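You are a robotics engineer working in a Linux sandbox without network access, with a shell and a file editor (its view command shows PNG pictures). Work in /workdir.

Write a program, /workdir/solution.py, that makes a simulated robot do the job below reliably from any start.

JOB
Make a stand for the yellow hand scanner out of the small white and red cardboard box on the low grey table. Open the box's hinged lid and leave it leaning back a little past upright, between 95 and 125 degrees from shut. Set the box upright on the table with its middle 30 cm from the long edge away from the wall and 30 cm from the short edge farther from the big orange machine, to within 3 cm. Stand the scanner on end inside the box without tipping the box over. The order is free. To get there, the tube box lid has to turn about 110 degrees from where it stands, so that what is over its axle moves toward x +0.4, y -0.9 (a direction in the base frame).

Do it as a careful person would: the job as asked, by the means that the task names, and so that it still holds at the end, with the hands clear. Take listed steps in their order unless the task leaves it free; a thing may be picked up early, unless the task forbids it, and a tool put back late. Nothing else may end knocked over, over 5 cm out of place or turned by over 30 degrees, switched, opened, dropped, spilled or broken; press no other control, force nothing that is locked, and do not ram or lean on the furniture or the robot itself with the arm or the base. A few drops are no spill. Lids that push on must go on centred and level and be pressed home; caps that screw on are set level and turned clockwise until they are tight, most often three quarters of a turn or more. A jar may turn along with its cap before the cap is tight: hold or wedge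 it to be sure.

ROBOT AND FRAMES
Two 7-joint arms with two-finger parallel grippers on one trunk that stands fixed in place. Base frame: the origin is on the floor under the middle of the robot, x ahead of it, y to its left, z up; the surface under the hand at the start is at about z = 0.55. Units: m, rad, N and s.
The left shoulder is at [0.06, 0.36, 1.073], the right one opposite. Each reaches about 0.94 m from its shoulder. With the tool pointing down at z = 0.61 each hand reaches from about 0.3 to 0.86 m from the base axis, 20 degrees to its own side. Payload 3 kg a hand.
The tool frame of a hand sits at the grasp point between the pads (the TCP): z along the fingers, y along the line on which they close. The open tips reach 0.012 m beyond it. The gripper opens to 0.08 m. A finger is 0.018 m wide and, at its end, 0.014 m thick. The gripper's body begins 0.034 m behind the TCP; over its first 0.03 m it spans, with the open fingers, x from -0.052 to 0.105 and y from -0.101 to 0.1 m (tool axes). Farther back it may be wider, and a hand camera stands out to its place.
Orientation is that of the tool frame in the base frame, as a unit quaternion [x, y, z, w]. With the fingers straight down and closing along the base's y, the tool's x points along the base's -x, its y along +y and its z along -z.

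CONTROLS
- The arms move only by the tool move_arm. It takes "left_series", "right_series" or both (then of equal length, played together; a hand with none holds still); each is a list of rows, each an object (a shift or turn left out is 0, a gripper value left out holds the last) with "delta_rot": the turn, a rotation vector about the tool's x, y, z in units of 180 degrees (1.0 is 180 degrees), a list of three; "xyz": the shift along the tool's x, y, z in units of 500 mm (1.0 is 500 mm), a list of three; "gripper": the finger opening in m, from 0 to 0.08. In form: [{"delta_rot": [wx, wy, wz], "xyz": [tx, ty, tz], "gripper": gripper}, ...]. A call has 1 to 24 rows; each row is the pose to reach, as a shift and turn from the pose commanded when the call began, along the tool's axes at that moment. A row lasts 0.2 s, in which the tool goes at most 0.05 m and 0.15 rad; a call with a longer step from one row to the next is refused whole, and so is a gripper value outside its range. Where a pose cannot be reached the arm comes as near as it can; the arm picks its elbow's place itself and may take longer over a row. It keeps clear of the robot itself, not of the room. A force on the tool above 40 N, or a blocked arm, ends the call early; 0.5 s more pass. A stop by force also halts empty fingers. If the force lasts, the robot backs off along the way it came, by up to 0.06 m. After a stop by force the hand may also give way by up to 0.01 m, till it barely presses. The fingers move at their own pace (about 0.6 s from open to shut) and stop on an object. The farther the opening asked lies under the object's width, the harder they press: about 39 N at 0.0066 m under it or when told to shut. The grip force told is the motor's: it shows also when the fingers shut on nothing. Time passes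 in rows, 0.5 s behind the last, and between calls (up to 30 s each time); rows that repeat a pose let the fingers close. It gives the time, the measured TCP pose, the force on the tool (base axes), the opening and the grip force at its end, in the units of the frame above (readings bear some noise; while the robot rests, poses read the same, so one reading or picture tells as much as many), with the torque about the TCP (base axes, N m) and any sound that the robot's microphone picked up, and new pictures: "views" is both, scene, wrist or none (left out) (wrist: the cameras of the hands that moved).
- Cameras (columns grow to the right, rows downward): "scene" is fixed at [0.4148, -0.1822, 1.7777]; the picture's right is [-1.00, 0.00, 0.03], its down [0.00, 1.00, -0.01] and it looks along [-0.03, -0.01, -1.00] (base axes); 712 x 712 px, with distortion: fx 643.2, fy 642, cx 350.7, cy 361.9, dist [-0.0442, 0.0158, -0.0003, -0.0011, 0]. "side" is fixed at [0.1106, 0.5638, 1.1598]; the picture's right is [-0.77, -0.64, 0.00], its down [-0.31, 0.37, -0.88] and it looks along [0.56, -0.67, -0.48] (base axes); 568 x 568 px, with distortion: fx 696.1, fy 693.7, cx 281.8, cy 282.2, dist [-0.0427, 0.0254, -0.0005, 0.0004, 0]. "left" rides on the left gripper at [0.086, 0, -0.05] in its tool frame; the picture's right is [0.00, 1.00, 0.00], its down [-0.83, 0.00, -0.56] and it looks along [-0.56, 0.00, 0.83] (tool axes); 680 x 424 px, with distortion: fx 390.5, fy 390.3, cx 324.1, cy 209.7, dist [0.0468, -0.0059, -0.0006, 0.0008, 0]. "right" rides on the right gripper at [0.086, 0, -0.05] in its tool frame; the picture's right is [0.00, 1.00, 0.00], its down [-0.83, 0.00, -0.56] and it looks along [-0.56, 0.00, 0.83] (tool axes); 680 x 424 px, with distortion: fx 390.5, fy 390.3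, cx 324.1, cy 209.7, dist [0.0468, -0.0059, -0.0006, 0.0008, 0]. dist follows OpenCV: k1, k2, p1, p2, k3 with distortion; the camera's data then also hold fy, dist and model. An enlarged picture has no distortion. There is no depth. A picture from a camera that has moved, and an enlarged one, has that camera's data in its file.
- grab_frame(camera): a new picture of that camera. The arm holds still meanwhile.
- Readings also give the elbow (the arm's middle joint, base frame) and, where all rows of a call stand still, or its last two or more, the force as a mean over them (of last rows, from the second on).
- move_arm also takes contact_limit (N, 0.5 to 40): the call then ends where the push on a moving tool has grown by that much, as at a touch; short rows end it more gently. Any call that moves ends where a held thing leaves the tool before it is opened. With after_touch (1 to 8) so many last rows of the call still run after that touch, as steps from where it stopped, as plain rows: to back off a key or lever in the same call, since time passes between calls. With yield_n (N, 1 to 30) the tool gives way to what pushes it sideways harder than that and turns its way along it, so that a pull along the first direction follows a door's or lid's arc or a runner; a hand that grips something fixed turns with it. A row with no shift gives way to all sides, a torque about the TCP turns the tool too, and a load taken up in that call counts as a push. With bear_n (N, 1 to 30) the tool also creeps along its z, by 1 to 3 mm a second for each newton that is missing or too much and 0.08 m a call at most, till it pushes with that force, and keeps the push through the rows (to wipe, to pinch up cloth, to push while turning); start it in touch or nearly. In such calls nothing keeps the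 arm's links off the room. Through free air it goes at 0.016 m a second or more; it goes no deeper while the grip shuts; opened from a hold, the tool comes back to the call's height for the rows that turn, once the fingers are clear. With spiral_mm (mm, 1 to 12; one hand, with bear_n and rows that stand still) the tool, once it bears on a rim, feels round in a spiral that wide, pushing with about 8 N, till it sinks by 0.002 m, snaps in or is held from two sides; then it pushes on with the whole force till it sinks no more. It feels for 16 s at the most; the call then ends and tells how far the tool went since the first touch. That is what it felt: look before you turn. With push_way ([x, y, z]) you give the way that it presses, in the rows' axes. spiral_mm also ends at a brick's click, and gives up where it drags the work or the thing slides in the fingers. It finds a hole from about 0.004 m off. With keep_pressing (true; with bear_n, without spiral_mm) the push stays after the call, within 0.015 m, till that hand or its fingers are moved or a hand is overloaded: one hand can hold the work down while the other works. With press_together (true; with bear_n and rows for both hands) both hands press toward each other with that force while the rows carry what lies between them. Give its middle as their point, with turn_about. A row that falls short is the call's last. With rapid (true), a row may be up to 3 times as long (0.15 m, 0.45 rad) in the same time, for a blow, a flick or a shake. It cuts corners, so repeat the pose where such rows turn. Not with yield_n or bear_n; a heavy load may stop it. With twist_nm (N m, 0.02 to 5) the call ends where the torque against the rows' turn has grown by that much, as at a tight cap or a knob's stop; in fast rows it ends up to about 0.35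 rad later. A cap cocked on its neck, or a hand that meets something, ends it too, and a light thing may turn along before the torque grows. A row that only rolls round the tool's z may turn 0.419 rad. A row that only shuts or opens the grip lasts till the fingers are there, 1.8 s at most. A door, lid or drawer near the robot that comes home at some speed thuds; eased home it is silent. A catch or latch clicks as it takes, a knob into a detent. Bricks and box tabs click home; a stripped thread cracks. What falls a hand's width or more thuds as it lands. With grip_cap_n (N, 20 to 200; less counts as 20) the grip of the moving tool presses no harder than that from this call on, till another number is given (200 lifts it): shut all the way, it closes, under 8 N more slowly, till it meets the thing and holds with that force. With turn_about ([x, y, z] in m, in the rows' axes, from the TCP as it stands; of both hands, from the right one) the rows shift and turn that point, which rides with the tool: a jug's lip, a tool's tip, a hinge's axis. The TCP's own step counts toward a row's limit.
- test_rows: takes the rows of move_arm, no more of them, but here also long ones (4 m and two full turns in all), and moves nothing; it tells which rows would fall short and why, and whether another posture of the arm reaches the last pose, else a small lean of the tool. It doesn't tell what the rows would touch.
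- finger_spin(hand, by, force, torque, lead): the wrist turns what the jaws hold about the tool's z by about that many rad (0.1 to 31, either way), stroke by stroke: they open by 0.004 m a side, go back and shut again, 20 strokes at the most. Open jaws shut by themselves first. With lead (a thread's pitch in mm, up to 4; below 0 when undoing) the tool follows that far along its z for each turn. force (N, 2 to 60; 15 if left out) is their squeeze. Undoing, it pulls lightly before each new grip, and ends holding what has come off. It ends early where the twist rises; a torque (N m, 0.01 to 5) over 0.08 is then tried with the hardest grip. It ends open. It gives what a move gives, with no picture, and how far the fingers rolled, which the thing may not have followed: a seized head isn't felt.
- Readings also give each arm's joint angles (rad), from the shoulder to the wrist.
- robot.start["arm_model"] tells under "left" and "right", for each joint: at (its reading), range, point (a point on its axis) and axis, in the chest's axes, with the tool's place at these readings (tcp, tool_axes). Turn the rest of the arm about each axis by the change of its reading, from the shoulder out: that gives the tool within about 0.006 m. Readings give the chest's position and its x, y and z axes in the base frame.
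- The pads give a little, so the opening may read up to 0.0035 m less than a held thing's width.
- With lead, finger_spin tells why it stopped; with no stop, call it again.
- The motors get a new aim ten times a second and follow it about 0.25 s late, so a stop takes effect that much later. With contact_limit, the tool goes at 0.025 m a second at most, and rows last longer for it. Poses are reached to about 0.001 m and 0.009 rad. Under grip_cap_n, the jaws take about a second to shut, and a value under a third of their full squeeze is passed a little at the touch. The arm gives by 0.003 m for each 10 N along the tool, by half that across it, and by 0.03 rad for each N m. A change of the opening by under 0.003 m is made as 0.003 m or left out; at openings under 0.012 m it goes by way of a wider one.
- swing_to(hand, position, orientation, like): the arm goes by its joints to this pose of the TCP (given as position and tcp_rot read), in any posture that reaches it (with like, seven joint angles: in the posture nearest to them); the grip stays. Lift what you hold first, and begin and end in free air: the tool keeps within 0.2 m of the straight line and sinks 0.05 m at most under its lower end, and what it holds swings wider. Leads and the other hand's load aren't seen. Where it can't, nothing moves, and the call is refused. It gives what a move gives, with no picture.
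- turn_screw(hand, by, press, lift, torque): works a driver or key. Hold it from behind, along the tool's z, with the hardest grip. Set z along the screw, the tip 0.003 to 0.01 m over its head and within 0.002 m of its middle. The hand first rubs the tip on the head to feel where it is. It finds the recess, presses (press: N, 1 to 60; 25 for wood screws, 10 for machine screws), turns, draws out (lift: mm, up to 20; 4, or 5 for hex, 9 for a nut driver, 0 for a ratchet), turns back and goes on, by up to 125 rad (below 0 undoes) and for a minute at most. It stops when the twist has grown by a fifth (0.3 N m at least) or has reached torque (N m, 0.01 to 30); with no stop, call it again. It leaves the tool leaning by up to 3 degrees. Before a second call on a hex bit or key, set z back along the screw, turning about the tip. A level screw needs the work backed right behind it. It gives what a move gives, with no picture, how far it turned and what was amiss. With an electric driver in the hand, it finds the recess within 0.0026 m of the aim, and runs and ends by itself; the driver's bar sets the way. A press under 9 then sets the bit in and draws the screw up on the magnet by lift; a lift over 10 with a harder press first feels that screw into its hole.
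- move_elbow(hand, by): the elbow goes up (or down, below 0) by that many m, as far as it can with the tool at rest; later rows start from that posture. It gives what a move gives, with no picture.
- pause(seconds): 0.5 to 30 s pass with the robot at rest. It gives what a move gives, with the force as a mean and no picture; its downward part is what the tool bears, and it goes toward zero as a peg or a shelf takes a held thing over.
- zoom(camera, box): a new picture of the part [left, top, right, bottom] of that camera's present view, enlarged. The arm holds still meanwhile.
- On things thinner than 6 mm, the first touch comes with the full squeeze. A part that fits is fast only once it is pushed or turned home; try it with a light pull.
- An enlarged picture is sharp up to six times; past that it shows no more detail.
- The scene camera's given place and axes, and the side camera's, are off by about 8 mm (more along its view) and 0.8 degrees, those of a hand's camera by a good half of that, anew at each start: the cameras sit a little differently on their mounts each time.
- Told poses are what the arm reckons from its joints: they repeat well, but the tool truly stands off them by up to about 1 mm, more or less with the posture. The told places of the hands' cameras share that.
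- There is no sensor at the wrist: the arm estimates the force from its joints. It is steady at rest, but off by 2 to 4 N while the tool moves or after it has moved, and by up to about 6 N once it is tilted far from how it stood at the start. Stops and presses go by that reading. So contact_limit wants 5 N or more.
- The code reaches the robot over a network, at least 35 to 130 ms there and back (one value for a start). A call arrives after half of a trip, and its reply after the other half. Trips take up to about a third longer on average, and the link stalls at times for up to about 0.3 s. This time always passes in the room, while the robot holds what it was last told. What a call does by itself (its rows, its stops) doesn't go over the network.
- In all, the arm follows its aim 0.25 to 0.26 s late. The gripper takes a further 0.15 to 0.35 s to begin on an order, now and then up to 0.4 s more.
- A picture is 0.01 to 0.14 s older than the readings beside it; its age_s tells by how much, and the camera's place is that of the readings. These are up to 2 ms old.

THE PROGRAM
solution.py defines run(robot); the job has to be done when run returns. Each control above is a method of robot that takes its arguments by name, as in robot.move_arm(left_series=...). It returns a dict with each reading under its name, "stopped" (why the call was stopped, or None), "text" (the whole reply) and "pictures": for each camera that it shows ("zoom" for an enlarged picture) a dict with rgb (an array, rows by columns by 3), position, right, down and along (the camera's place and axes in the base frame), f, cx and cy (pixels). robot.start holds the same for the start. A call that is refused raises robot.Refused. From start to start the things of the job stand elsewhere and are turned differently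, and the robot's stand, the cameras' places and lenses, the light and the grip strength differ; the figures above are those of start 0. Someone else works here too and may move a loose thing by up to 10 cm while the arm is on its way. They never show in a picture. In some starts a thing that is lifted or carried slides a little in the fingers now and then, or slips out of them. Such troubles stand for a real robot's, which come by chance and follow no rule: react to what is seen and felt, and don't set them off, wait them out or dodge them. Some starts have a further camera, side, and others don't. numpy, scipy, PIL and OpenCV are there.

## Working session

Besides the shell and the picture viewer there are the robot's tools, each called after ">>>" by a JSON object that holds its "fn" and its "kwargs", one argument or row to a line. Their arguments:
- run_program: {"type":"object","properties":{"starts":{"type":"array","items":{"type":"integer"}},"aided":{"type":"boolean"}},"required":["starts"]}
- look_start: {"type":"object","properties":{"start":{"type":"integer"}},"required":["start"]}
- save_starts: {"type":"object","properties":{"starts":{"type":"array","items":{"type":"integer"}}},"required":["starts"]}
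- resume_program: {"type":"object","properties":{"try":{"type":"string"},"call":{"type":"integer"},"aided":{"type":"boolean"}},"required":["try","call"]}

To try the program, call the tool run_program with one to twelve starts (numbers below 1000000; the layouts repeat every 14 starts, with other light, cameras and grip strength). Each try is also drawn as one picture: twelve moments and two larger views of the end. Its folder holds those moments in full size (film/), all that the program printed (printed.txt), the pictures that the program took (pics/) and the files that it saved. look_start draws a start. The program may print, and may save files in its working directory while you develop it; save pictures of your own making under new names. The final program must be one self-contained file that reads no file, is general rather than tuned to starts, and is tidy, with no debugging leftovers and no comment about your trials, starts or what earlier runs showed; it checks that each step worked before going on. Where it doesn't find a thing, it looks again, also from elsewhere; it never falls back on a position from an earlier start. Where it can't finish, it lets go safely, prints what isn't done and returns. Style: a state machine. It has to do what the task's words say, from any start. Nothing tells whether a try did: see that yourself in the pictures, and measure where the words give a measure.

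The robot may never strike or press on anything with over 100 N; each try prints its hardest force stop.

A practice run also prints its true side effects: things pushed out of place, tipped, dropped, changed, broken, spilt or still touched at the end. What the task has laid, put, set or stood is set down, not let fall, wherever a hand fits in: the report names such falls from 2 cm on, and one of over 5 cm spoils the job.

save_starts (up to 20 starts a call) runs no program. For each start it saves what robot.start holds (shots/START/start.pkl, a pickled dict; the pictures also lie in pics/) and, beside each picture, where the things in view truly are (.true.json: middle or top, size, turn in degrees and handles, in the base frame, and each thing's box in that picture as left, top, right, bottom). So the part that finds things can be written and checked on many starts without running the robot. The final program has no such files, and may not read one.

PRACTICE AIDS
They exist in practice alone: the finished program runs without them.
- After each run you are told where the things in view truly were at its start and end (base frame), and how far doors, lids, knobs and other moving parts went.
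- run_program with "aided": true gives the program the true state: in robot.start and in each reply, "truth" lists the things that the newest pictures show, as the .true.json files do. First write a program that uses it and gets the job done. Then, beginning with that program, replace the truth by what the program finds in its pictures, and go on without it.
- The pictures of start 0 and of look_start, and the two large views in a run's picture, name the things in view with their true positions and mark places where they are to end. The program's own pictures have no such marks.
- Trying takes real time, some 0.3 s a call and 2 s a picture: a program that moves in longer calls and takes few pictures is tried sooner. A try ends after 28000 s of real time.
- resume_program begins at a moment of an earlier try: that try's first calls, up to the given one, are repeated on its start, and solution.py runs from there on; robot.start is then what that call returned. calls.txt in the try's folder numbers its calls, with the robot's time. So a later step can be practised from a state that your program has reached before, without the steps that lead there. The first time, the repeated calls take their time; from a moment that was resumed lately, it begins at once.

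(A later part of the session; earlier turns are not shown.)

>>> {"fn": "run_program", "kwargs": {
  "starts": [10],
  "aided": true
}}

```text
start 10: the program ran to its end; ended at 246 s after 140 calls; force stops 0; side effects: none; picture: runs/009_start10/film.png
truly, at the start (base frame, m): tube box lid middle [0.678, -0.038, 0.646], turned to -0.0 degrees (shut 0.0, open 150.0); tube box middle [0.678, -0.039, 0.597], turned -176.0 degrees; low table top [0.6, -0.28, 0.55], turned 180.0 degrees; hand scanner middle [0.446, 0.013, 0.568], turned -141.0 degrees; banded blank bundle middle [0.781, -0.54, 1.03], turned -88.0 degrees; banded blank bundle middle [0.789, -0.538, 0.966], turned -87.0 degrees; banded blank bundle middle [0.784, -0.533, 1.094], turned -87.0 degrees; scanner button middle [0.442, 0.01, 0.582], slid to -0.0 (shut 0.0, open 0.003); banded blank bundle middle [0.788, -0.563, 0.902], turned -94.0 degrees
truly, at the end (base frame, m): tube box lid middle [0.583, -0.221, 0.698], turned to 106.0 degrees (shut 0.0, open 150.0); tube box middle [0.6, -0.152, 0.597], turned 167.0 degrees; low table top [0.6, -0.28, 0.55], turned 180.0 degrees; hand scanner middle [0.602, -0.148, 0.632], turned 77.0 degrees; tubebox top [0.6, -0.152, 0.553], turned 167.0 degrees; banded blank bundle middle [0.781, -0.54, 1.03], turned -88.0 degrees; banded blank bundle middle [0.789, -0.538, 0.966], turned -87.0 degrees; banded blank bundle middle [0.784, -0.533, 1.094], turned -87.0 degrees; banded blank bundle middle [0.788, -0.563, 0.902], turned -94.0 degrees; banded blank bundle middle [0.42, -0.505, 0.587], turned -102.0 degrees; banded blank bundle middle [0.788, -0.558, 0.838], turned -92.0 degrees; banded blank bundle middle [0.78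, -0.567, 0.774], turned -90.0 degrees
truly, parts that move: tube box lid turns from 0 (shut) to 150 (open) degrees: -0 at the start, -0 to 106 on the way, 106 at the end; scanner button slides from 0 (shut) to 3 (open) mm: -0 at the start, -0 to -0 on the way, -0 at the end
 0.63  ],x=[ 0.  0. -1.],z=[0.36 0.93 0.  ])
       best_scanner 2 views, 16 guesses: 0.973 Pose([ 0.6004 -0.1484  0.6327],x=[-0.019 -0.001 -1.   ],z=[ 0.37  0.93 -0.01])
  [94 t=164.0] view_scanner -> None Pose([ 0.6004 -0.1484  0.6327],x=[-0.019 -0.001 -1.   ],z=[ 0.37  0.93 -0.01]) TRUE box [0.6, -0.152, 0.597] f=77 tilt 0 lid 106.0 sc [0.602, -0.148, 0.632] yaw 77.0 tilt 90 (8.7s)
       find_box Box(0.5973,-0.1625,f=76.6,lid=88.2) 0.75
  [97 t=168.0] spot_box -> True Box(0.5973,-0.1625,f=76.6,lid=88.2) TRUE box [0.6, -0.152, 0.597] f=77 tilt 0 lid 106.0 sc [0.602, -0.148, 0.632] yaw 77.0 tilt 90 (7.7s)
  [98 t=168.0] inspect -> State.CHOOSE  (22.6s)
  [100 t=179.9] choose -> State.INSPECT Plan(0.40,right,q=[ 0.57  0.6  -0.15  1.92 -0.27  0.89 -0.7 ],['0.384', 'False']) (2.7s)
  [107 t=189.7] spot_box -> True Box(0.5937,-0.1536,f=77.0,lid=105.2) TRUE box [0.6, -0.152, 0.597] f=77 tilt 0 lid 106.0 sc [0.602, -0.148, 0.632] yaw 77.0 tilt 90 (0.5s)
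  [110 t=193.2] spot_box -> True Box(0.5941,-0.1524,f=76.9,lid=105.3) TRUE box [0.6, -0.152, 0.597] f=77 tilt 0 lid 106.0 sc [0.602, -0.148, 0.632] yaw 77.0 tilt 90 (0.2s)
  [119 t=206.4] spot_box -> True Box(0.5984,-0.1464,f=75.9,lid=105.7) TRUE box [0.6, -0.152, 0.597] f=77 tilt 0 lid 106.0 sc [0.602, -0.148, 0.632] yaw 77.0 tilt 90 (0.3s)
       fit_mount [0.95, 0.97, 0.97]
  [119 t=206.4] calibrate -> None right [ 0.0079  0.0044  0.0045  0.0142 -0.0062  0.0111] Box(0.6016,-0.1529,f=75.9,lid=105.5) TRUE box [0.6, -0.152, 0.597] f=77 tilt 0 lid 106.0 sc [0.602, -0.148, 0.632] yaw 77.0 tilt 90 (26.9s)
       best_scanner 1 views, 16 guesses: 0.984 Pose([ 0.6037 -0.1512  0.63  ],x=[ 0.  0. -1.],z=[0.38 0.92 0.  ])
       best_scanner 1 views, 16 guesses: 0.983 Pose([ 0.5988 -0.1494  0.63  ],x=[ 0.  0. -1.],z=[0.19 0.98 0.  ])
       best_scanner 2 views, 16 guesses: 0.968 Pose([ 0.6016 -0.1482  0.6332],x=[-0.003  0.01  -1.   ],z=[0.22 0.98 0.01])
  [133 t=234.3] view_scanner -> None Pose([ 0.6016 -0.1482  0.6332],x=[-0.003  0.01  -1.   ],z=[0.22 0.98 0.01]) TRUE box [0.6, -0.152, 0.597] f=77 tilt 0 lid 106.0 sc [0.602, -0.148, 0.632] yaw 77.0 tilt 90 (20.6s)
  [136 t=239.0] spot_box -> True Box(0.6015,-0.1544,f=75.9,lid=104.0) TRUE box [0.6, -0.152, 0.597] f=77 tilt 0 lid 106.0 sc [0.602, -0.148, 0.632] yaw 77.0 tilt 90 (0.3s)
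  [137 t=239.0] inspect -> State.CHOOSE  (52.4s)
  [137 t=239.0] choose -> State.END Plan(0.40,right,q=[ 0.57  0.6  -0.15  1.92 -0.27  0.89 -0.7 ],['0.384', 'False']) (0.0s)
Not done: []
```

```bash
cd /workdir && ls && wc -l src/*.py && cat dev/build.sh && cat dev/debug.py && ls runs
```

```text
dev
pics
runs
shots
solution.py
src
start0
view
   95 src/a_head.py
   54 src/b_things.py
  174 src/c_vision.py
  164 src/d_vision2.py
   49 src/e_vision3.py
  227 src/f_kin.py
   96 src/g_routes.py
   97 src/h_arm.py
  455 src/i_job.py
 1411 total
#!/bin/sh
cd /workdir
if [ "$1" = dev ]; then cat src/*.py dev/debug.py > solution.py; else cat src/*.py > solution.py; fi
python3 -c "import ast;ast.parse(open('solution.py').read())" && wc -l solution.py


# ======== development only ========
import time as _time, pickle as _pickle
np.set_printoptions(precision=4, suppress=True, linewidth=200)
_T = {}
_VIEWS = []
def _fmt(v):
    if isinstance(v, Box): return f"Box({v.x:.4f},{v.y:.4f},f={wrap(v.facing)/DEG:.1f},lid={v.lid/DEG:.1f})"
    if isinstance(v, Pose): return f"Pose({v.p},x={np.round(v.R[:,0],3)},z={np.round(v.R[:,2],2)})"
    if isinstance(v, Plan): return f"Plan({v.cost:.2f},{v.arm and v.arm.hand},q={v.posture if v.posture is None else np.round(v.posture,2)},{[_fmt(o) for o in v.option]})"
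    if isinstance(v, View): return "view"
    if isinstance(v, float): return f"{v:.3f}"
    return str(v)
def _truth():
    out = ''
    b, l, s = _T.get('tube box'), _T.get('tube box lid'), _T.get('hand scanner')
    if b: out += f" TRUE box {b['centre']} f={wrap((b['yaw']-90)*DEG)/DEG:.0f} tilt {b['tilt']} lid {l and l.get('now')}"
    if s: out += f" sc {s['centre']} yaw {s['yaw']} tilt {s['tilt']}"
    return out
class _Robot:
    def __init__(self, robot): self._r = robot; self.start = robot.start; self.Refused = robot.Refused; self.n = 0
    def __getattr__(self, name):
        f = getattr(self._r, name)
        def call(**kw):
            self.n += 1
            r = f(**kw)
            if r.get('truth'):
                for t in r['truth']: _T[t['name']] = t
            if r.get('stopped'): print('     call', self.n, name, 'STOPPED', r['stopped'])
            if name == 'swing_to':
                d = np.array(r[kw['hand'] + '_joint angles']) - kw['like']
                if np.abs(d).max() > 0.3: print('     call', self.n, 'swing off like', np.round(d, 2))
            if name == 'grab_frame':
                _VIEWS.append((self.n, kw['camera'], r['pictures'][kw['camera']], dict(_T), [(a.hand, a.pose.p, a.pose.R, a.mount) for a in _JOB[0].arms]))
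            self.t = r.get('time') or self.__dict__.get('t')
            for line in r.get('text', '').split('\n'):
                if 'sound' in line.lower() or 'thud' in line.lower(): print('     call', self.n, line[:200])
            return r
        return call
_JOB = []
def _trace(name, show):
    f = getattr(Job, name)
    def g(self, *a, **k):
        t = _time.time()
        if not _JOB: _JOB.append(self)
        try: r = f(self, *a, **k)
        except Setback as e:
            print(f"  [{self.robot.n}] {name} raised {e}"); raise
        print(f"  [{self.robot.n} t={self.robot.__dict__.get('t')}] {name} -> {_fmt(r)} {show(self, *a)} ({_time.time()-t:.1f}s)")
        return r
    setattr(Job, name, g)
_box = lambda j, *a: _fmt(j.box) + _truth()
_sc = lambda j, *a: _fmt(j.scanner) + _truth()
def _g(j):
    return 'none' if j.grasp is None else f"grasp p={j.grasp.p} tilt={np.arcsin(j.grasp.R[0,2])/DEG:.1f} w={j.arm.width} " + _fmt(j.scanner) + _truth()
_SHOW = dict(spot_box=_box, view_scanner=_sc, calibrate=lambda j: f"{j.arm.hand} {j.arm.mount} " + _box(j),
             measure_edges=lambda j: f"goal {j.goal} yaw {azimuth(j.table.R[:,0])/DEG:.1f}", check_grasp=_g,
             choose=lambda j: _fmt(j.plan), set_down=lambda j, r: _fmt(j.scanner),
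             survey=lambda j: _fmt(j.table) + _fmt(j.box) + _fmt(j.scanner))
for _s in State:
    if hasattr(Job, _s.name.lower()): _SHOW.setdefault(_s.name.lower(), lambda j: '')
for _n, _s in _SHOW.items(): _trace(_n, _s)
def _spy(name, show):
    f = globals()[name]
    def g(*a, **k):
        r = f(*a, **k); print('      ', name, show(r, *a)); return r
    globals()[name] = g
_spy('likeness', lambda r, *a: _fmt(r if r is None else float(r)))
_spy('best_scanner', lambda r, s, g, m: f"{len(s)} views, {len(g)} guesses: {r[1]:.3f} {_fmt(r[0])}")
_spy('fit_mount', lambda r, v, b: [round(float(print_match(x, r[1])), 2) for x in v])
_spy('find_table', lambda r, *a: f"seen {r[1]:.2f}")
_spy('find_box', lambda r, *a: f"{_fmt(r[0])} {r[1]:.2f}")
_run = run
def run(robot):
    try: _run(_Robot(robot))
    finally: _pickle.dump(_VIEWS, open('views.pkl', 'wb'))
002_start10
003_start10
004_start10
005_start10
008_start10
009_start10
```

```bash
cd /workdir && cat src/a_head.py src/b_things.py src/c_vision.py
```

```text
"""Make a stand for the hand scanner out of the tube box.

A state machine looks at the table, decides what is still to do and does it:
it lifts the lid by its lip, carries the box by one wall to its place, and
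stands the scanner on its head inside. Each step is checked with the cameras.
"""

from collections import namedtuple
from dataclasses import dataclass, field, replace
from enum import Enum, auto
from functools import partial
from itertools import product

import cv2
import numpy as np
from scipy.optimize import least_squares
from scipy.spatial.transform import Rotation

DEG = np.pi / 180
UP = np.array([0.0, 0.0, 1.0])

# What the job asks for.
GOAL_FROM_EDGES = 0.30
LID_GOAL = 110 * DEG

# Sizes of the things, in m.
TABLE_Z = 0.55
TABLE_DEPTH, TABLE_LENGTH = 0.60, 0.86
BOX_WIDTH, BOX_DEPTH, BOX_HEIGHT, CARD = 0.112, 0.108, 0.095, 0.0025
LID_LENGTH = 0.111
RIM_Z = TABLE_Z + BOX_HEIGHT
SCANNER_LENGTH = 0.16

# Between deeds the hands stay above this height, which is over the open lid.
TRAVEL_Z = RIM_Z + LID_LENGTH + 0.015


# --------------------------------------------------------------------------
# Geometry
# --------------------------------------------------------------------------

def unit(v):
    return np.asarray(v, float) / np.linalg.norm(v)


def heading(angle):
    return np.array([np.cos(angle), np.sin(angle), 0.0])


def azimuth(v):
    return np.arctan2(v[1], v[0])


def wrap(angle):
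    return (angle + np.pi) % (2 * np.pi) - np.pi


def turn(vector):
    return Rotation.from_rotvec(vector).as_matrix()


def turn_vector(matrix):
    return Rotation.from_matrix(matrix).as_rotvec()


@dataclass(frozen=True)
class Pose:
    """A place and three axes (columns); `a @ b` is b carried by a."""

    p: np.ndarray
    R: np.ndarray

    def __matmul__(self, other):
        return Pose(self.p + self.R @ other.p, self.R @ other.R)

    def inverse(self):
        return Pose(-self.R.T @ self.p, self.R.T)

    def carry(self, points):
        return np.asarray(points) @ self.R.T + self.p

    def local(self, points):
        return (np.asarray(points) - self.p) @ self.R

    def shifted(self, shift):
        return Pose(self.p + shift, self.R)

    def nudged(self, six):
        """Shifted and turned along its own axes."""
        return self @ Pose(np.asarray(six[:3], float), turn(six[3:]))

    def gap(self, other):
        return np.linalg.norm(other.p - self.p), np.linalg.norm(turn_vector(self.R.T @ other.R))


# --------------------------------------------------------------------------
# The things
# --------------------------------------------------------------------------

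@dataclass(frozen=True)
class Box:
    """The upright box: its middle, the way its printed front faces, and its lid's angle."""

    x: float
    y: float
    facing: float
    lid: float

    @property
    def foot(self):
        """At the middle of its bottom, with x out of the front."""
        return Pose(np.array([self.x, self.y, TABLE_Z]), turn(UP * self.facing))

    def lid_at(self, angle):
        """On the hinge, with x along the lid toward its lip and z out of its top."""
        return self.foot.nudged([-BOX_DEPTH / 2, 0, BOX_HEIGHT, 0, -angle, 0])

    @property
    def corners(self):
        walls = product((-BOX_DEPTH / 2, BOX_DEPTH / 2), (-BOX_WIDTH / 2, BOX_WIDTH / 2), (0, BOX_HEIGHT))
        lip = [(LID_LENGTH, y, 0) for y in (-BOX_WIDTH / 2, BOX_WIDTH / 2)]
        return np.vstack([self.foot.carry(list(walls)), self.lid_at(self.lid).carry(lip)])

    def plus(self, four):
        return Box(*(np.array([self.x, self.y, self.facing, self.lid]) + four))


def rounded_block(middle, half, radius):
    """Points whose hull is a block with rounded edges."""
    ways = np.array([unit(w) for w in product((0, 1), repeat=3) if any(w)])
    corner = np.array(half) - radius + radius * ways
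    return np.vstack([corner * signs for signs in product((-1, 1), repeat=3)]) + middle


# The scanner's frame lies at its middle: x toward the head, z out of the button's side.
HANDLE_MIDDLE, HANDLE_HALF = np.array([-0.025, 0, -0.003]), (0.055, 0.018, 0.015)
HEAD_MIDDLE, HEAD_HALF = np.array([0.055, 0, 0]), (0.025, 0.030, 0.018)
HANDLE = rounded_block(HANDLE_MIDDLE, HANDLE_HALF, 0.007)
HEAD = rounded_block(HEAD_MIDDLE, HEAD_HALF, 0.008)
BUTTON = np.array([[0.004, 0, z] + 0.010 * heading(a * DEG)
                   for z in (0.012, 0.017) for a in range(0, 360, 30)])


def holds(box, scanner):
    """Is one of the scanner's ends down inside the box?"""
    ends = box.foot.local(scanner.carry([HEAD_MIDDLE, -HEAD_MIDDLE]))
    return bool(np.all(np.abs(ends) < [BOX_DEPTH / 2, BOX_WIDTH / 2, 0.07], axis=1).any())


# --------------------------------------------------------------------------
# Vision
# --------------------------------------------------------------------------

class View:
    """An undistorted picture and the pose of its camera."""

    def __init__(self, picture, mount=np.zeros(6)):
        self.focal = np.array([picture["f"], picture.get("fy", picture["f"])])
        self.centre = np.array([picture["cx"], picture["cy"]])
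        lens = np.array([[self.focal[0], 0, self.centre[0]],
                         [0, self.focal[1], self.centre[1]], [0, 0, 1]])
        rgb = np.asarray(picture["rgb"], np.float32)
        self.size = np.array(rgb.shape[1::-1])
        maps = cv2.initUndistortRectifyMap(lens, np.array(picture.get("dist", [0.0] * 5), float),
                                           None, lens, tuple(self.size), cv2.CV_32FC1)
        self.rgb = cv2.remap(rgb, *maps, cv2.INTER_LINEAR, borderMode=cv2.BORDER_REPLICATE)
        axes = np.column_stack([picture[k] for k in ("right", "down", "along")])
        self.told = Pose(np.array(picture["position"], float), turn(turn_vector(axes)))
        self.remount(mount)

    def remount(self, mount):
        """Correct the told pose by how the camera truly sits on its mount."""
        self.pose = self.told.nudged(mount)

    def pixels(self, points):
        local = self.pose.local(points)
        return local[..., :2] / np.maximum(local[..., 2:], 0.01) * self.focal + self.centre

    def shows(self, pixels, border=4):
        return np.all((pixels > border) & (pixels < self.size - 1 - border), axis=-1)

    def on_level(self, pixels, z):
        """Where the rays through these pixels meet the height z."""
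        flat = (np.asarray(pixels) - self.centre) / self.focal
        rays = np.concatenate([flat, np.ones_like(flat[..., :1])], -1) @ self.pose.R.T
        return self.pose.p + rays * (z - self.pose.p[2]) / np.minimum(rays[..., 2:], -0.01)

    def scale(self, point):
        """Pixels to the metre at that point."""
        return self.focal[0] / max(self.pose.local(point)[2], 0.05)


def blur(image, sigma):
    return cv2.GaussianBlur(image, (0, 0), sigma)


def sample(image, pixels):
    return cv2.remap(image, pixels.astype(np.float32), None, cv2.INTER_LINEAR,
                     borderMode=cv2.BORDER_REPLICATE)


def draw_print(n=500):
    """The print on both faces of the lid: a frame, four tubes and the name under them."""
    cream, red, white, orange = (215, 213, 190), (110, 50, 46), (220, 222, 206), (172, 115, 55)
    patches = [(0.05, 0.05, 0.95, 0.95, red), (0.067, 0.067, 0.933, 0.933, cream),
               (0.16, 0.732, 0.836, 0.835, (170, 143, 128))]
    for left in (0.24, 0.39, 0.54, 0.69):
        patches += [(left, 0.157, left + 0.07, 0.48, red),
                    (left + 0.006, 0.164, left + 0.064, 0.48, white),
                    (left, 0.48, left + 0.07, 0.62, orange)]
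    image = np.full((n, n, 3), cream, np.float32)
    for left, top, right, bottom, colour in patches:
        image[round(top * n):round(bottom * n), round(left * n):round(right * n)] = colour
    return image


PRINT = draw_print()


def print_points(box, eye, n):
    """An n by n grid over that face of the lid which is turned to the eye."""
    lid = box.lid_at(box.lid)
    across, down = np.meshgrid(*2 * [(np.arange(n) + 0.5) / n])
    outer = lid.local(eye)[2] > 0
    return lid.carry(np.dstack([(down if outer else 1 - down) * LID_LENGTH,
                                (across - 0.5) * BOX_WIDTH, np.full((n, n), CARD * outer)]))


def light_and_warmth(rgb):
    """Two channels in which a shadow or a colour cast is a mere offset."""
    log = np.log(rgb + 12)
    return np.dstack([log[..., 1], 2 * (log[..., 0] - log[..., 2])])


def print_pattern(patch, sigma):
    """The detail in a patch of the lid's size, free of shading."""
    return light_and_warmth(blur(patch, sigma)) - light_and_warmth(blur(patch, 4 * sigma))


def print_errors(view, box, sigma, n=64):
    """How the picture differs from the print of a lid that stands so; 0 where it is out of view."""
    pixels = view.pixels(print_points(box, view.pose.p, n))
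    shown = view.shows(pixels, 0)[..., None]
    seen = print_pattern(sample(view.rgb, pixels), sigma) * shown
    drawn = print_pattern(cv2.resize(PRINT, (n, n), interpolation=cv2.INTER_AREA), sigma)
    seen *= np.sqrt(np.mean((drawn * shown) ** 2) / (np.mean(seen ** 2) + 1e-9))
    return ((seen - drawn)[::2, ::2] / drawn.std()).ravel()


def print_match(view, box):
    """1 for a perfect likeness, about 0 for none."""
    return 1 - np.mean(print_errors(view, box, 1.5) ** 2) / 2


def minimise(errors, steps, loss_scale, loss="soft_l1"):
    """The change, in multiples of about `steps`, that makes the errors least."""
    steps = np.asarray(steps, float)

    def slopes(x):
        return np.column_stack([errors((x + d) * steps) - errors((x - d) * steps)
                                for d in 0.25 * np.eye(len(steps))]) / 0.5

    return steps * least_squares(lambda x: errors(x * steps), np.zeros(len(steps)), slopes,
                                 loss=loss, f_scale=loss_scale, max_nfev=20, ftol=1e-4).x


def fit_box(view, box, lid_known):
    free = np.eye(4)[:3 if lid_known else 4]
    for sigma in (3.0, 1.5):
        change = minimise(lambda x: print_errors(view, box.plus(x @ free), sigma),
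                          free @ [0.001, 0.001, 0.02, 0.02], 1.0)
        box = box.plus(change @ free)
    return box


def find_box(view, around, reach, facings, lids, n=12):
    """Seek the lid's print with the box within `reach` of a point: the best box and its match."""
    steps = np.arange(-reach, reach + 0.001, 0.006)
    places = np.array([[around[0] + x, around[1] + y, 0] for x in steps for y in steps])
    places = places[view.shows(view.pixels(places + UP * RIM_Z), -60)]
    if not len(places):
        return None, 0.0
    image = light_and_warmth(blur(view.rgb, 0.003 * view.scale(places.mean(0) + UP * RIM_Z)))
    drawn = light_and_warmth(cv2.resize(blur(PRINT, 6), (n, n), interpolation=cv2.INTER_AREA))
    drawn = drawn[1:-1, 1:-1].reshape(-1, 2)
    drawn = unit((drawn - drawn.mean(0)).ravel())
    shifts = (places @ view.pose.R).astype(np.float32)[:, None]
    guesses = []
    for facing, lid in product(facings, lids):
        box = Box(0, 0, facing, lid)
        grid = print_points(box, view.pose.p - places.mean(0), n)[1:-1, 1:-1].reshape(-1, 3)
        local = shifts + view.pose.local(grid).astype(np.float32)
        pixels = local[..., :2] / np.maximum(local[..., 2:], 0.01) * view.focal + view.centre
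        seen = sample(image, pixels)
        seen = (seen - seen.mean(1, keepdims=True)).reshape(len(places), -1)
        score = seen @ drawn / (np.linalg.norm(seen, axis=1) + 1.0)
        best = score.argmax()
        guesses.append((score[best], box.plus([*places[best, :2], 0, 0])))
    guesses.sort(key=lambda guess: -guess[0])
    boxes = [fit_box(view, box, len(lids) == 1) for _, box in guesses[:4]]
    box = max(boxes, key=lambda b: print_match(view, b))
    return box, print_match(view, box)


def fit_mount(views, box):
    """How a hand's camera sits on its mount, from several views of the lid; also the box."""
    mount = np.zeros(6)
    free = np.eye(4)[:4 if box.lid else 3]
    for sigma in (5.0, 2.5, 1.2):
        def errors(x):
            for view in views:
                view.remount(mount + x[:6])
            moved = box.plus(x[6:] @ free)
            usual = (mount + x[:6]) / np.repeat([0.004, 0.003], 3)
            return np.concatenate([print_errors(v, moved, sigma) for v in views] + [usual])

        change = minimise(errors, [0.001] * 3 + [0.004] * 3 + [*free @ [0.001, 0.001, 0.02, 0.02]], 1.0)
        mount, box = mount + change[:6], box.plus(change[6:] @ free)
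    for view in views:
        view.remount(mount)
    return mount, box
```

```bash
cd /workdir && cat src/d_vision2.py src/e_vision3.py src/f_kin.py
```

```text
def outline(pixels):
    """The sides of the hull round these pixels, as outward normals and offsets."""
    hull = pixels[cv2.convexHull(pixels.astype(np.float32), returnPoints=False)[:, 0]]
    sides = np.roll(hull, -1, 0) - hull
    normals = sides[:, ::-1] * [1, -1] / (np.linalg.norm(sides, axis=1, keepdims=True) + 1e-9)
    return normals, (normals * hull).sum(1)


def outside(view, points, pixels):
    """How far each pixel lies outside the outline of the points (below 0: inside)."""
    normals, offsets = outline(view.pixels(points))
    return (pixels @ normals.T - offsets).max(1)


def hull_mask(view, pixels):
    mask = np.zeros(view.rgb.shape[:2], np.uint8)
    hull = cv2.convexHull(np.clip(pixels, -5000, 5000).round().astype(np.int32))
    return cv2.fillConvexPoly(mask, hull, 1) > 0


def yellow_patches(view):
    """The masks of all that has the handle's colour, each with its highlights filled in."""
    red, green, blue = np.moveaxis(blur(view.rgb, 0.7), 2, 0)
    depth = (green - blue) / (green + blue + 12) * (red > 0.95 * green) * (red < 1.7 * green)
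    cores = cv2.morphologyEx((depth > 0.27).astype(np.uint8), cv2.MORPH_OPEN, np.ones((3, 3)))
    count, labels, stats, _ = cv2.connectedComponentsWithStats(cv2.dilate(cores, np.ones((5, 5))))
    patches = []
    for k in range(1, count):
        if stats[k, cv2.CC_STAT_AREA] > 300:
            yellow = (labels == k) & (depth > 0.21)
            bright = red > 0.9 * np.median(red[yellow])
            patches.append(yellow | bright & hull_mask(view, np.argwhere(yellow)[:, ::-1]))
    return patches


def border_of(view, mask):
    contours, _ = cv2.findContours(mask.astype(np.uint8), cv2.RETR_LIST, cv2.CHAIN_APPROX_NONE)
    pixels = np.vstack([c[:, 0] for c in contours]).astype(float)
    pixels = pixels[view.shows(pixels, 10)]
    return pixels[::len(pixels) // 250 + 1]


Sight = namedtuple("Sight", "view mask border")


def border_errors(sight, scanner):
    """How far, in m, the yellow's border lies from where that scanner would have it."""
    view, _, border = sight
    eye = scanner.local(view.pose.p)
    off = outside(view, scanner.carry(HANDLE), border)
    if eye[2] > BUTTON[:, 2].min():
        off = np.maximum(off, -outside(view, scanner.carry(BUTTON), border))
    if eye[0] > HEAD[:, 0].min():
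        off = np.maximum(off, -outside(view, scanner.carry(HEAD), border))
    return off / view.scale(scanner.p)


def fit_scanner(sights, scanner, moves):
    """Fit the scanner to the sights by the six-vectors in `moves`, in its own axes."""
    for loss_scale in (0.004, 0.001):
        def errors(x):
            moved = scanner.nudged(x @ moves)
            return np.concatenate([border_errors(sight, moved) for sight in sights]) / loss_scale

        scanner = scanner.nudged(minimise(errors, np.ones(len(moves)), 1.0, "cauchy") @ moves)
    return scanner


def painted(view, points):
    return hull_mask(view, view.pixels(points))


def scanner_match(sight, scanner):
    """How well the yellow covers the handle, with a dark head where the head should be."""
    view, mask, _ = sight
    handle, head = painted(view, scanner.carry(HANDLE)), painted(view, scanner.carry(HEAD))
    eye = scanner.local(view.pose.p)
    if eye[2] > BUTTON[:, 2].min():
        handle &= ~painted(view, scanner.carry(BUTTON))
    if eye[0] > HEAD[:, 0].min():
        handle &= ~head
    overlap = (handle & mask).sum() / (handle | mask).sum()
    head &= ~mask
    mirrored = painted(view, scanner.carry(HEAD - [0.16, 0, 0])) & ~mask
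    if min(head.sum(), mirrored.sum()) < 30:
        return overlap
    contrast = np.log((np.median(view.rgb[mirrored]) + 5) / (np.median(view.rgb[head]) + 5))
    return overlap + np.clip(0.1 * contrast, -0.03, 0.03)


def resting(axes, handle_place):
    """The scanner with these axes on the table, its handle's middle over that place."""
    middle = np.array([*(handle_place - axes @ HANDLE_MIDDLE)[:2], TABLE_Z])
    return Pose(middle - UP * (HEAD @ axes[2]).min(), axes)


def table_moves(scanner):
    """Sliding and turning on the table, as six-vectors in the scanner's axes."""
    moves = np.zeros((3, 6))
    moves[:2, :3], moves[2, 3:] = 0.001 * scanner.R[:2], 0.02 * scanner.R[2]
    return moves


def free_moves(_):
    return np.diag([0.001] * 3 + [0.02] * 3)


def scanner_sights(view, place, reach):
    """The yellow patches of about the handle's size within reach of the place, largest first."""
    sights = []
    for mask in yellow_patches(view):
        pixels = np.argwhere(mask)[:, ::-1]
        off = np.linalg.norm(view.on_level(pixels.mean(0), place[2]) - place)
        area = len(pixels) / view.scale(place) ** 2
        border = border_of(view, mask)
        if off < reach and 0.0006 < area < 0.009 and len(border) > 30:
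            sights.append((area, Sight(view, mask, border)))
    return [sight for _, sight in sorted(sights, key=lambda pair: -pair[0])]


def resting_guesses(sight):
    """The scanner under that patch: lying on any side either way round, or on its head."""
    pixels = np.argwhere(sight.mask)[:, ::-1]
    spots = sight.view.on_level(pixels, TABLE_Z + 0.02)
    along = azimuth(np.linalg.eigh(np.cov(spots[:, :2].T))[1][:, 1])
    high = sight.view.on_level(pixels.mean(0), TABLE_Z + 0.105)
    return ([resting(turn(UP * (along + end)) @ turn([roll * DEG, 0, 0]), spots.mean(0))
             for roll in (0, 90, 180, 270) for end in (0, np.pi)]
            + [resting(turn(UP * yaw * DEG) @ turn([0, 90 * DEG, 0]), high) for yaw in range(0, 360, 45)])


def best_scanner(sights, guesses, moves_of):
    """The best of the guesses once each is fitted to the sights, and its match."""
    fits = [fit_scanner(sights, guess, moves_of(guess)) for guess in guesses]
    matches = [np.mean([scanner_match(sight, fit) for sight in sights]) for fit in fits]
    best = np.argmax([match + 0.02 * (fit.R[2, 2] > 0.9) for fit, match in zip(fits, matches)])
    return fits[best], matches[best]


def find_scanner(view, place, reach):
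    """Seek the scanner at rest on the table near the place: its pose, match and sight."""
    found = [(*best_scanner([sight], resting_guesses(sight), table_moves), sight)
             for sight in scanner_sights(view, place, reach)]
    return max(found, key=lambda one: one[1], default=(None, 0.0, None))


def likeness(earlier, later, points, balls):
    """How alike two pictures from one place show what lies round the points, 1 at the most.

    What the balls hide is left out; None if that is nearly all.
    """
    region = cv2.dilate(painted(later, points).astype(np.uint8), np.ones((9, 9)))
    whole = region.sum()
    for ball in balls:
        if later.pose.local(ball[:3])[2] > 0.1:
            cv2.circle(region, later.pixels(ball[:3]).round().astype(int).tolist(),
                       round(1.2 * ball[3] * later.scale(ball[:3])), 0, -1)
    if region.sum() <= 0.2 * whole:
        return None
    details = [(np.log(blur(view.rgb, 1.2) + 12) - np.log(blur(view.rgb, 4) + 12))[region > 0].ravel()
               for view in (earlier, later)]
    return unit(details[0]) @ unit(details[1])


def tones(rgb):
    """Lightness and two hues, scaled so that a step of 1 sets another surface off from the table."""
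    red, green, blue = np.moveaxis(np.log(rgb + 12), 2, 0)
    return np.dstack([green / 0.5, (red - green) / 0.12, (green - blue) / 0.10])


def edge_scores(plan, shown, grey, span):
    """For each cell of a plan: is it the end of a table edge that runs `span` cells along its row?

    The first array is for a table on the side of the later rows, the second for the other side.
    """
    step = np.linalg.norm(np.roll(plan, 1, 0) - np.roll(plan, -1, 0), axis=2)
    step = np.tanh(step) * np.roll(shown, 3, 0) * np.roll(shown, -3, 0)
    is_table = np.exp(-0.5 * np.sum((plan - grey) ** 2, axis=2))
    sums = [np.cumsum(step * np.roll(is_table, side, 0), axis=1) for side in (-3, 3)]
    return [s[:, span:] - s[:, :-span] for s in sums]


def find_table(view, guess, reach, yaws, cell):
    """The table's frame and how much of its near and left edges is seen, in m.

    The frame lies at the corner between the long edge away from the wall and the short edge
    away from the machine, with x toward the wall and y to the left.
    """
    margin, deep, long = (round(v / cell) for v in (reach + 0.02, TABLE_DEPTH, TABLE_LENGTH))
    rows, columns = np.mgrid[-margin:deep + margin, -margin:long + margin]
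    grid = np.dstack([rows, -columns, 0 * rows]) * cell
    image = blur(view.rgb, 1.0)
    best = (-1.0, guess, 0.0)
    for yaw in yaws:
        frame = guess.nudged([0, 0, 0, 0, 0, yaw])
        pixels = view.pixels(frame.carry(grid))
        plan, shown = tones(sample(image, pixels)), view.shows(pixels)
        inner = shown & (np.abs(rows / deep - 0.5) < 0.4) & (np.abs(columns / long - 0.35) < 0.25)
        if not inner.any():
            continue
        grey = np.median(plan[inner], axis=0)
        near, far = edge_scores(plan, shown, grey, long)
        left, right = edge_scores(plan.swapaxes(0, 1), shown.T, grey, deep)
        loose = np.ones((round(0.012 / cell) + 1, 1), np.uint8)
        near, far = near[:-deep], cv2.dilate(far[deep:], loose)
        left, right = left[:-long].T, cv2.dilate(right[long:], loose).T
        score = near + left + far + right
        at = np.unravel_index(score.argmax(), score.shape)
        if score[at] > best[0]:
            best = score[at], Pose(frame.carry(grid[at]), frame.R), cell * min(near[at], left[at])
    return best[1:]


# --------------------------------------------------------------------------
# Reach and room
# --------------------------------------------------------------------------

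# Balls that cover the right arm with all joints at 0: link, place from the shoulder, radius.
LINK_BALLS = np.array([
    (2, 0, 0, 0.2, 0.07), (3, 0.083, 0.045, 0.316, 0.07), (3, 0.083, -0.045, 0.316, 0.07),
    (3, 0.01, 0, 0.41, 0.07), (4, 0, 0.01, 0.49, 0.07), (4, 0, 0.07, 0.57, 0.055),
    (4, 0, 0.085, 0.635, 0.055), (4, 0, 0.075, 0.7, 0.065), (5, 0, 0, 0.7, 0.07),
    (5, -0.088, 0, 0.668, 0.06), (5, -0.088, 0, 0.73, 0.06), (6, -0.088, 0, 0.78, 0.05),
    (6, -0.088, 0.06, 0.785, 0.035), (6, -0.088, -0.06, 0.785, 0.035)])
# Balls in the tool's axes: the gripper's body with its camera, and the open fingers.
HAND_BALLS = np.array([(0, y, -0.06, 0.029) for y in (-0.078, -0.04, 0, 0.04, 0.078)]
                      + [(0.089, 0, -0.055, 0.024), (0.05, 0, -0.065, 0.018),
                         (-0.038, 0, -0.066, 0.022)])
FINGER_BALLS = np.array([(0, y, z, 0.01) for y in (-0.045, 0.045) for z in (0.002, -0.02)])
NO_BALLS = np.zeros((0, 4))
WRIST_FOLD = 2.5


def matrix(pose):
    return np.vstack([np.column_stack([pose.R, pose.p]), [0, 0, 0, 1]])


class Chain:
    """An arm's kinematics; the methods take many postures at once."""

    def __init__(self, start, hand):
        model = start["arm_model"][hand]
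        chest = Pose(np.array(start["chest position"]), np.array(start["chest axes"]).T)
        self.at = np.array(model["at"])
        self.low, self.high = np.array(model["range"]).T
        self.high[5] = WRIST_FOLD
        self.points = chest.carry(model["point"])
        self.axes = np.array([unit(chest.R @ axis) for axis in model["axis"]])
        self.twists = np.zeros((7, 4, 4))
        self.twists[:, :3, :3] = np.cross(np.eye(3), self.axes[:, None])
        self.twists[:, :3, 3] = np.cross(self.points, self.axes)
        tool = chest @ Pose(np.array(model["tcp"]), np.array(model["tool_axes"]).T)
        self.tool = matrix(Pose(tool.p, turn(turn_vector(tool.R))))
        self.ball_links = LINK_BALLS[:, 0].astype(int)
        straight = self.points[0] + LINK_BALLS[:, 1:4] * [1, -1 if hand == "left" else 1, 1]
        undo = np.linalg.inv(self.links(np.zeros((1, 7)))[0, self.ball_links])
        self.ball_places = undo[..., :3] @ straight[..., None] + undo[..., 3:]
        random = np.random.default_rng(0)
        self.seeds = random.uniform([-0.8, 0, -1, 1, -1.2, 0, -3.4], [1.5, 1.2, 1, 2.6, 1.2, 1.8, 1.9],
                                    (32, 7))

    def links(self, postures):
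        angles = (postures - self.at)[..., None, None]
        frames = (np.eye(4) + np.sin(angles) * self.twists
                  + (1 - np.cos(angles)) * (self.twists @ self.twists))
        for j in range(1, 7):
            frames[:, j] = frames[:, j - 1] @ frames[:, j]
        return frames

    def pose(self, posture):
        tool = self.links(posture[None])[0, 6] @ self.tool
        return Pose(tool[:3, 3], tool[:3, :3])

    def step(self, postures, pose):
        """The postures after the least joint motion toward the pose, and how far off they were."""
        frames = self.links(postures)
        tool = frames[:, 6] @ self.tool
        axes = (frames[..., :3, :3] @ self.axes[..., None])[..., 0]
        points = (frames[..., :3, :3] @ self.points[..., None])[..., 0] + frames[..., :3, 3]
        slopes = np.concatenate([np.cross(axes, tool[:, None, :3, 3] - points), axes], 2)
        twist = np.cross(tool[:, :3, :3].swapaxes(1, 2), pose.R.T).sum(1) / 2
        errors = np.hstack([pose.p - tool[:, :3, 3], twist])
        normal = slopes.swapaxes(1, 2) @ slopes + 1e-4 * np.eye(6)
        change = (slopes @ np.linalg.solve(normal, errors[..., None]))[..., 0]
        change /= np.maximum(1, np.abs(change).max(1, keepdims=True) / 0.5)
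        return postures + change, np.abs(tool - matrix(pose)).max((1, 2))

    def postures(self, pose, present):
        """Various postures that reach the pose."""
        postures = np.vstack([present, self.seeds])
        for _ in range(24):
            postures, miss = self.step(postures, pose)
            postures = np.clip(postures, self.low + 0.1, self.high - 0.1)
        return postures[miss < 0.001]

    def balls(self, postures, on_tool):
        """For each posture the arm's balls and these in the tool's axes, as rows x, y, z, radius."""
        frames = self.links(postures)
        tool = frames[:, 6] @ self.tool
        places = np.concatenate([(frames[:, self.ball_links] @ self.ball_places)[..., :3, 0],
                                 on_tool[:, :3] @ tool[:, :3, :3].swapaxes(1, 2)
                                 + tool[:, None, :3, 3]], 1)
        radii = np.append(LINK_BALLS[:, 4], on_tool[:, 3])
        return np.dstack([places, np.broadcast_to(radii, places.shape[:2])])


def block(frame, low, high):
    """An obstacle between two corners in that frame: its middle's pose, half sizes and rounding."""
    low, high = np.array(low, float), np.array(high, float)
    return Pose(frame.carry((low + high) / 2), frame.R), (high - low) / 2, 0.0


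def clearance(balls, obstacles):
    """How far each ball is from the nearest obstacle."""
    gaps = [np.linalg.norm(np.maximum(np.abs(pose.local(balls[..., :3])) - half, 0), axis=-1) - radius
            for pose, half, radius in obstacles]
    return np.min(gaps, axis=0) - balls[..., 3]


BASE = Pose(np.zeros(3), np.eye(3))
AHEAD = Pose(np.array([0.3, 0.2, TABLE_Z]), np.eye(3))
TABLE_TOP = block(BASE, (-2, -2, 0), (2, 2, TABLE_Z))
TRAVEL_FLOOR = block(BASE, (-2, -2, 0), (2, 2, TRAVEL_Z))


def furniture(table):
    """The wall, the cartons on the table's end by the machine, and the robot's own stand."""
    return [block(table, (TABLE_DEPTH - 0.015, -2, -1), (2, 2, 2)),
            block(table, (0.405, -1.2, 0), (TABLE_DEPTH, -0.58, 0.38)),
            block(table, (0.405, -1.2, 0.38), (TABLE_DEPTH, -0.555, 0.59)),
            block(table.nudged([0.12, -0.655, 0, 0, 0, -12 * DEG]), (-0.09, -0.125, 0), (0.09, 0.125, 0.08)),
            block(BASE, (-0.3, -0.6, 0), (0.17, 0.6, 0.75)),
            *(block(BASE, (-0.1, y - 0.08, 0), (0.14, y + 0.08, 1.1)) for y in (-0.36, 0.36))]


def box_blocks(box):
    """The four walls and the lid."""
    x, y = BOX_DEPTH / 2, BOX_WIDTH / 2
    walls = [((x, -y), (x, y)), ((-x, -y), (-x, y)), ((-x, y), (x, y)), ((-x, -y), (x, -y))]
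    return ([block(box.foot, (*a, 0), (*b, BOX_HEIGHT)) for a, b in walls]
            + [block(box.lid_at(box.lid), (0, -y, 0), (LID_LENGTH, y, CARD))])


def scanner_blocks(scanner):
    return [block(scanner, points.min(0), points.max(0)) for points in (HANDLE, HEAD)]


BOX_BALLS = np.array([(x, y, 0.03, 0.04) for x in (-0.028, 0.028) for y in (-0.028, 0.028)]
                     + [(-0.08, y, 0.17, 0.035) for y in (-0.035, 0.035)])
SCANNER_BALLS = np.array([(x, 0, -0.003, 0.02) for x in (-0.062, -0.035, -0.008, 0.02)]
                         + [(0.062, y, 0, 0.021) for y in (-0.014, 0.014)])


def carried(pose, balls):
    return np.column_stack([pose.carry(balls[:, :3]), balls[:, 3]])


def fill(start, poses, step, swing):
    """Poses from the start through the given ones, at most `step` m and `swing` rad apart."""
    filled = []
    for a, b in zip([start, *poses], poses):
        spin = turn_vector(a.R.T @ b.R)
        n = int(max(np.linalg.norm(b.p - a.p) / step, np.linalg.norm(spin) / swing)) + 1
        filled += [Pose(a.p + (b.p - a.p) * k / n, a.R @ turn(spin * k / n)) for k in range(1, n + 1)]
    return filled


def raised(pose, load=NO_BALLS):
    """Straight above the pose, with the hand and its load higher than the things on the table."""
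    balls = carried(pose, np.vstack([HAND_BALLS, FINGER_BALLS, load]))
    return pose.shifted(UP * max(TRAVEL_Z + 0.02 - (balls[:, 2] - balls[:, 3]).min(), 0))


def retreat(pose, away):
    """The way out from the pose: first by the shift `away`, then up."""
    return [pose.shifted(away), raised(pose.shifted(away))]


@dataclass
class Route:
    """The tool's poses for one deed, and the shift that frees the hand after it.

    `load` covers what the hand holds during the work, in the tool's axes.
    """

    approach: list
    work: list = field(default_factory=list)
    away: np.ndarray = None
    load: np.ndarray = field(default_factory=NO_BALLS.copy)


def rate_route(chain, present, route, obstacles):
    """The cost of the best posture to begin the route in, and that posture; infinite if none does."""
    poses = route.approach[:1] + fill(route.approach[0], route.approach[1:], 0.03, 0.15)
    loaded = fill(poses[-1], route.work, 0.015, 0.15)
    poses += loaded
    if route.away is not None:
        poses += fill(poses[-1], retreat(poses[-1], route.away), 0.03, 0.15)
    hand = np.array([carried(pose, HAND_BALLS) for pose in poses])
    load = np.array([carried(pose, route.load) for pose in loaded]).reshape(-1, 4)
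    tight = min(clearance(hand, [TABLE_TOP, *obstacles]).min(), clearance(load, obstacles).min(initial=1))
    if tight < 0.004:
        return np.inf, None
    trail = chain.postures(poses[0], present)[None]
    for pose in poses[1:]:
        postures, miss = chain.step(chain.step(trail[-1], pose)[0], pose)
        sound = (miss < 0.03) & (np.minimum(postures - chain.low, chain.high - postures).min(1) > 0.05)
        trail = np.concatenate([trail, postures[None]])[:, sound]
        if not sound.any():
            break
    if not trail.size:
        return np.inf, None
    room = clearance(chain.balls(trail.reshape(-1, 7), NO_BALLS), [TABLE_TOP, *obstacles])
    room = room.reshape(*trail.shape[:2], -1).min((0, 2))
    slack = np.minimum(trail - chain.low, chain.high - trail).min((0, 2))
    jerk = np.abs(np.diff(trail, axis=0)).max((0, 2), initial=0)
    cost = (np.where(room > 0.004, 40 * np.maximum(0.04 - room, 0), np.inf)
            + 40 * max(0.015 - tight, 0) + 4 * np.maximum(0.4 - slack, 0)
            + 3 * np.maximum(jerk - 0.25, 0) + 3 * np.maximum(0.8 - trail[..., 3].min(0), 0)
            + 0.15 * np.mean(trail[..., 2] ** 2 + 0.5 * trail[..., 4] ** 2, axis=0)
            + 0.05 * np.linalg.norm(trail[0] - present, axis=1))
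    return cost.min(), trail[0, cost.argmin()]


def joint_way(chain, start, end, obstacles, load):
    """Postures that lead clear of the obstacles from start to end, or None."""
    on_tool = np.vstack([HAND_BALLS, FINGER_BALLS, load])
    random = np.random.default_rng(0)
    spreads = np.linspace(0, 0.7, 200)[:, None]
    vias = np.clip((start + end) / 2 + spreads * random.normal(size=(200, 7)),
                   chain.low + 0.1, chain.high - 0.1)
    ends = clearance(chain.balls(np.array([start, end]), on_tool), obstacles).min()
    for via in vias:
        way = np.vstack([np.linspace(start, via, 15), np.linspace(via, end, 15)])
        if clearance(chain.balls(way, on_tool), obstacles).min() > min(ends, 0.02) - 0.004:
            return [p for a, b in ((start, via), (via, end))
                    for p in np.linspace(a, b, int(np.abs(b - a).max() / 0.8) + 2)[1:]]
    return None
```

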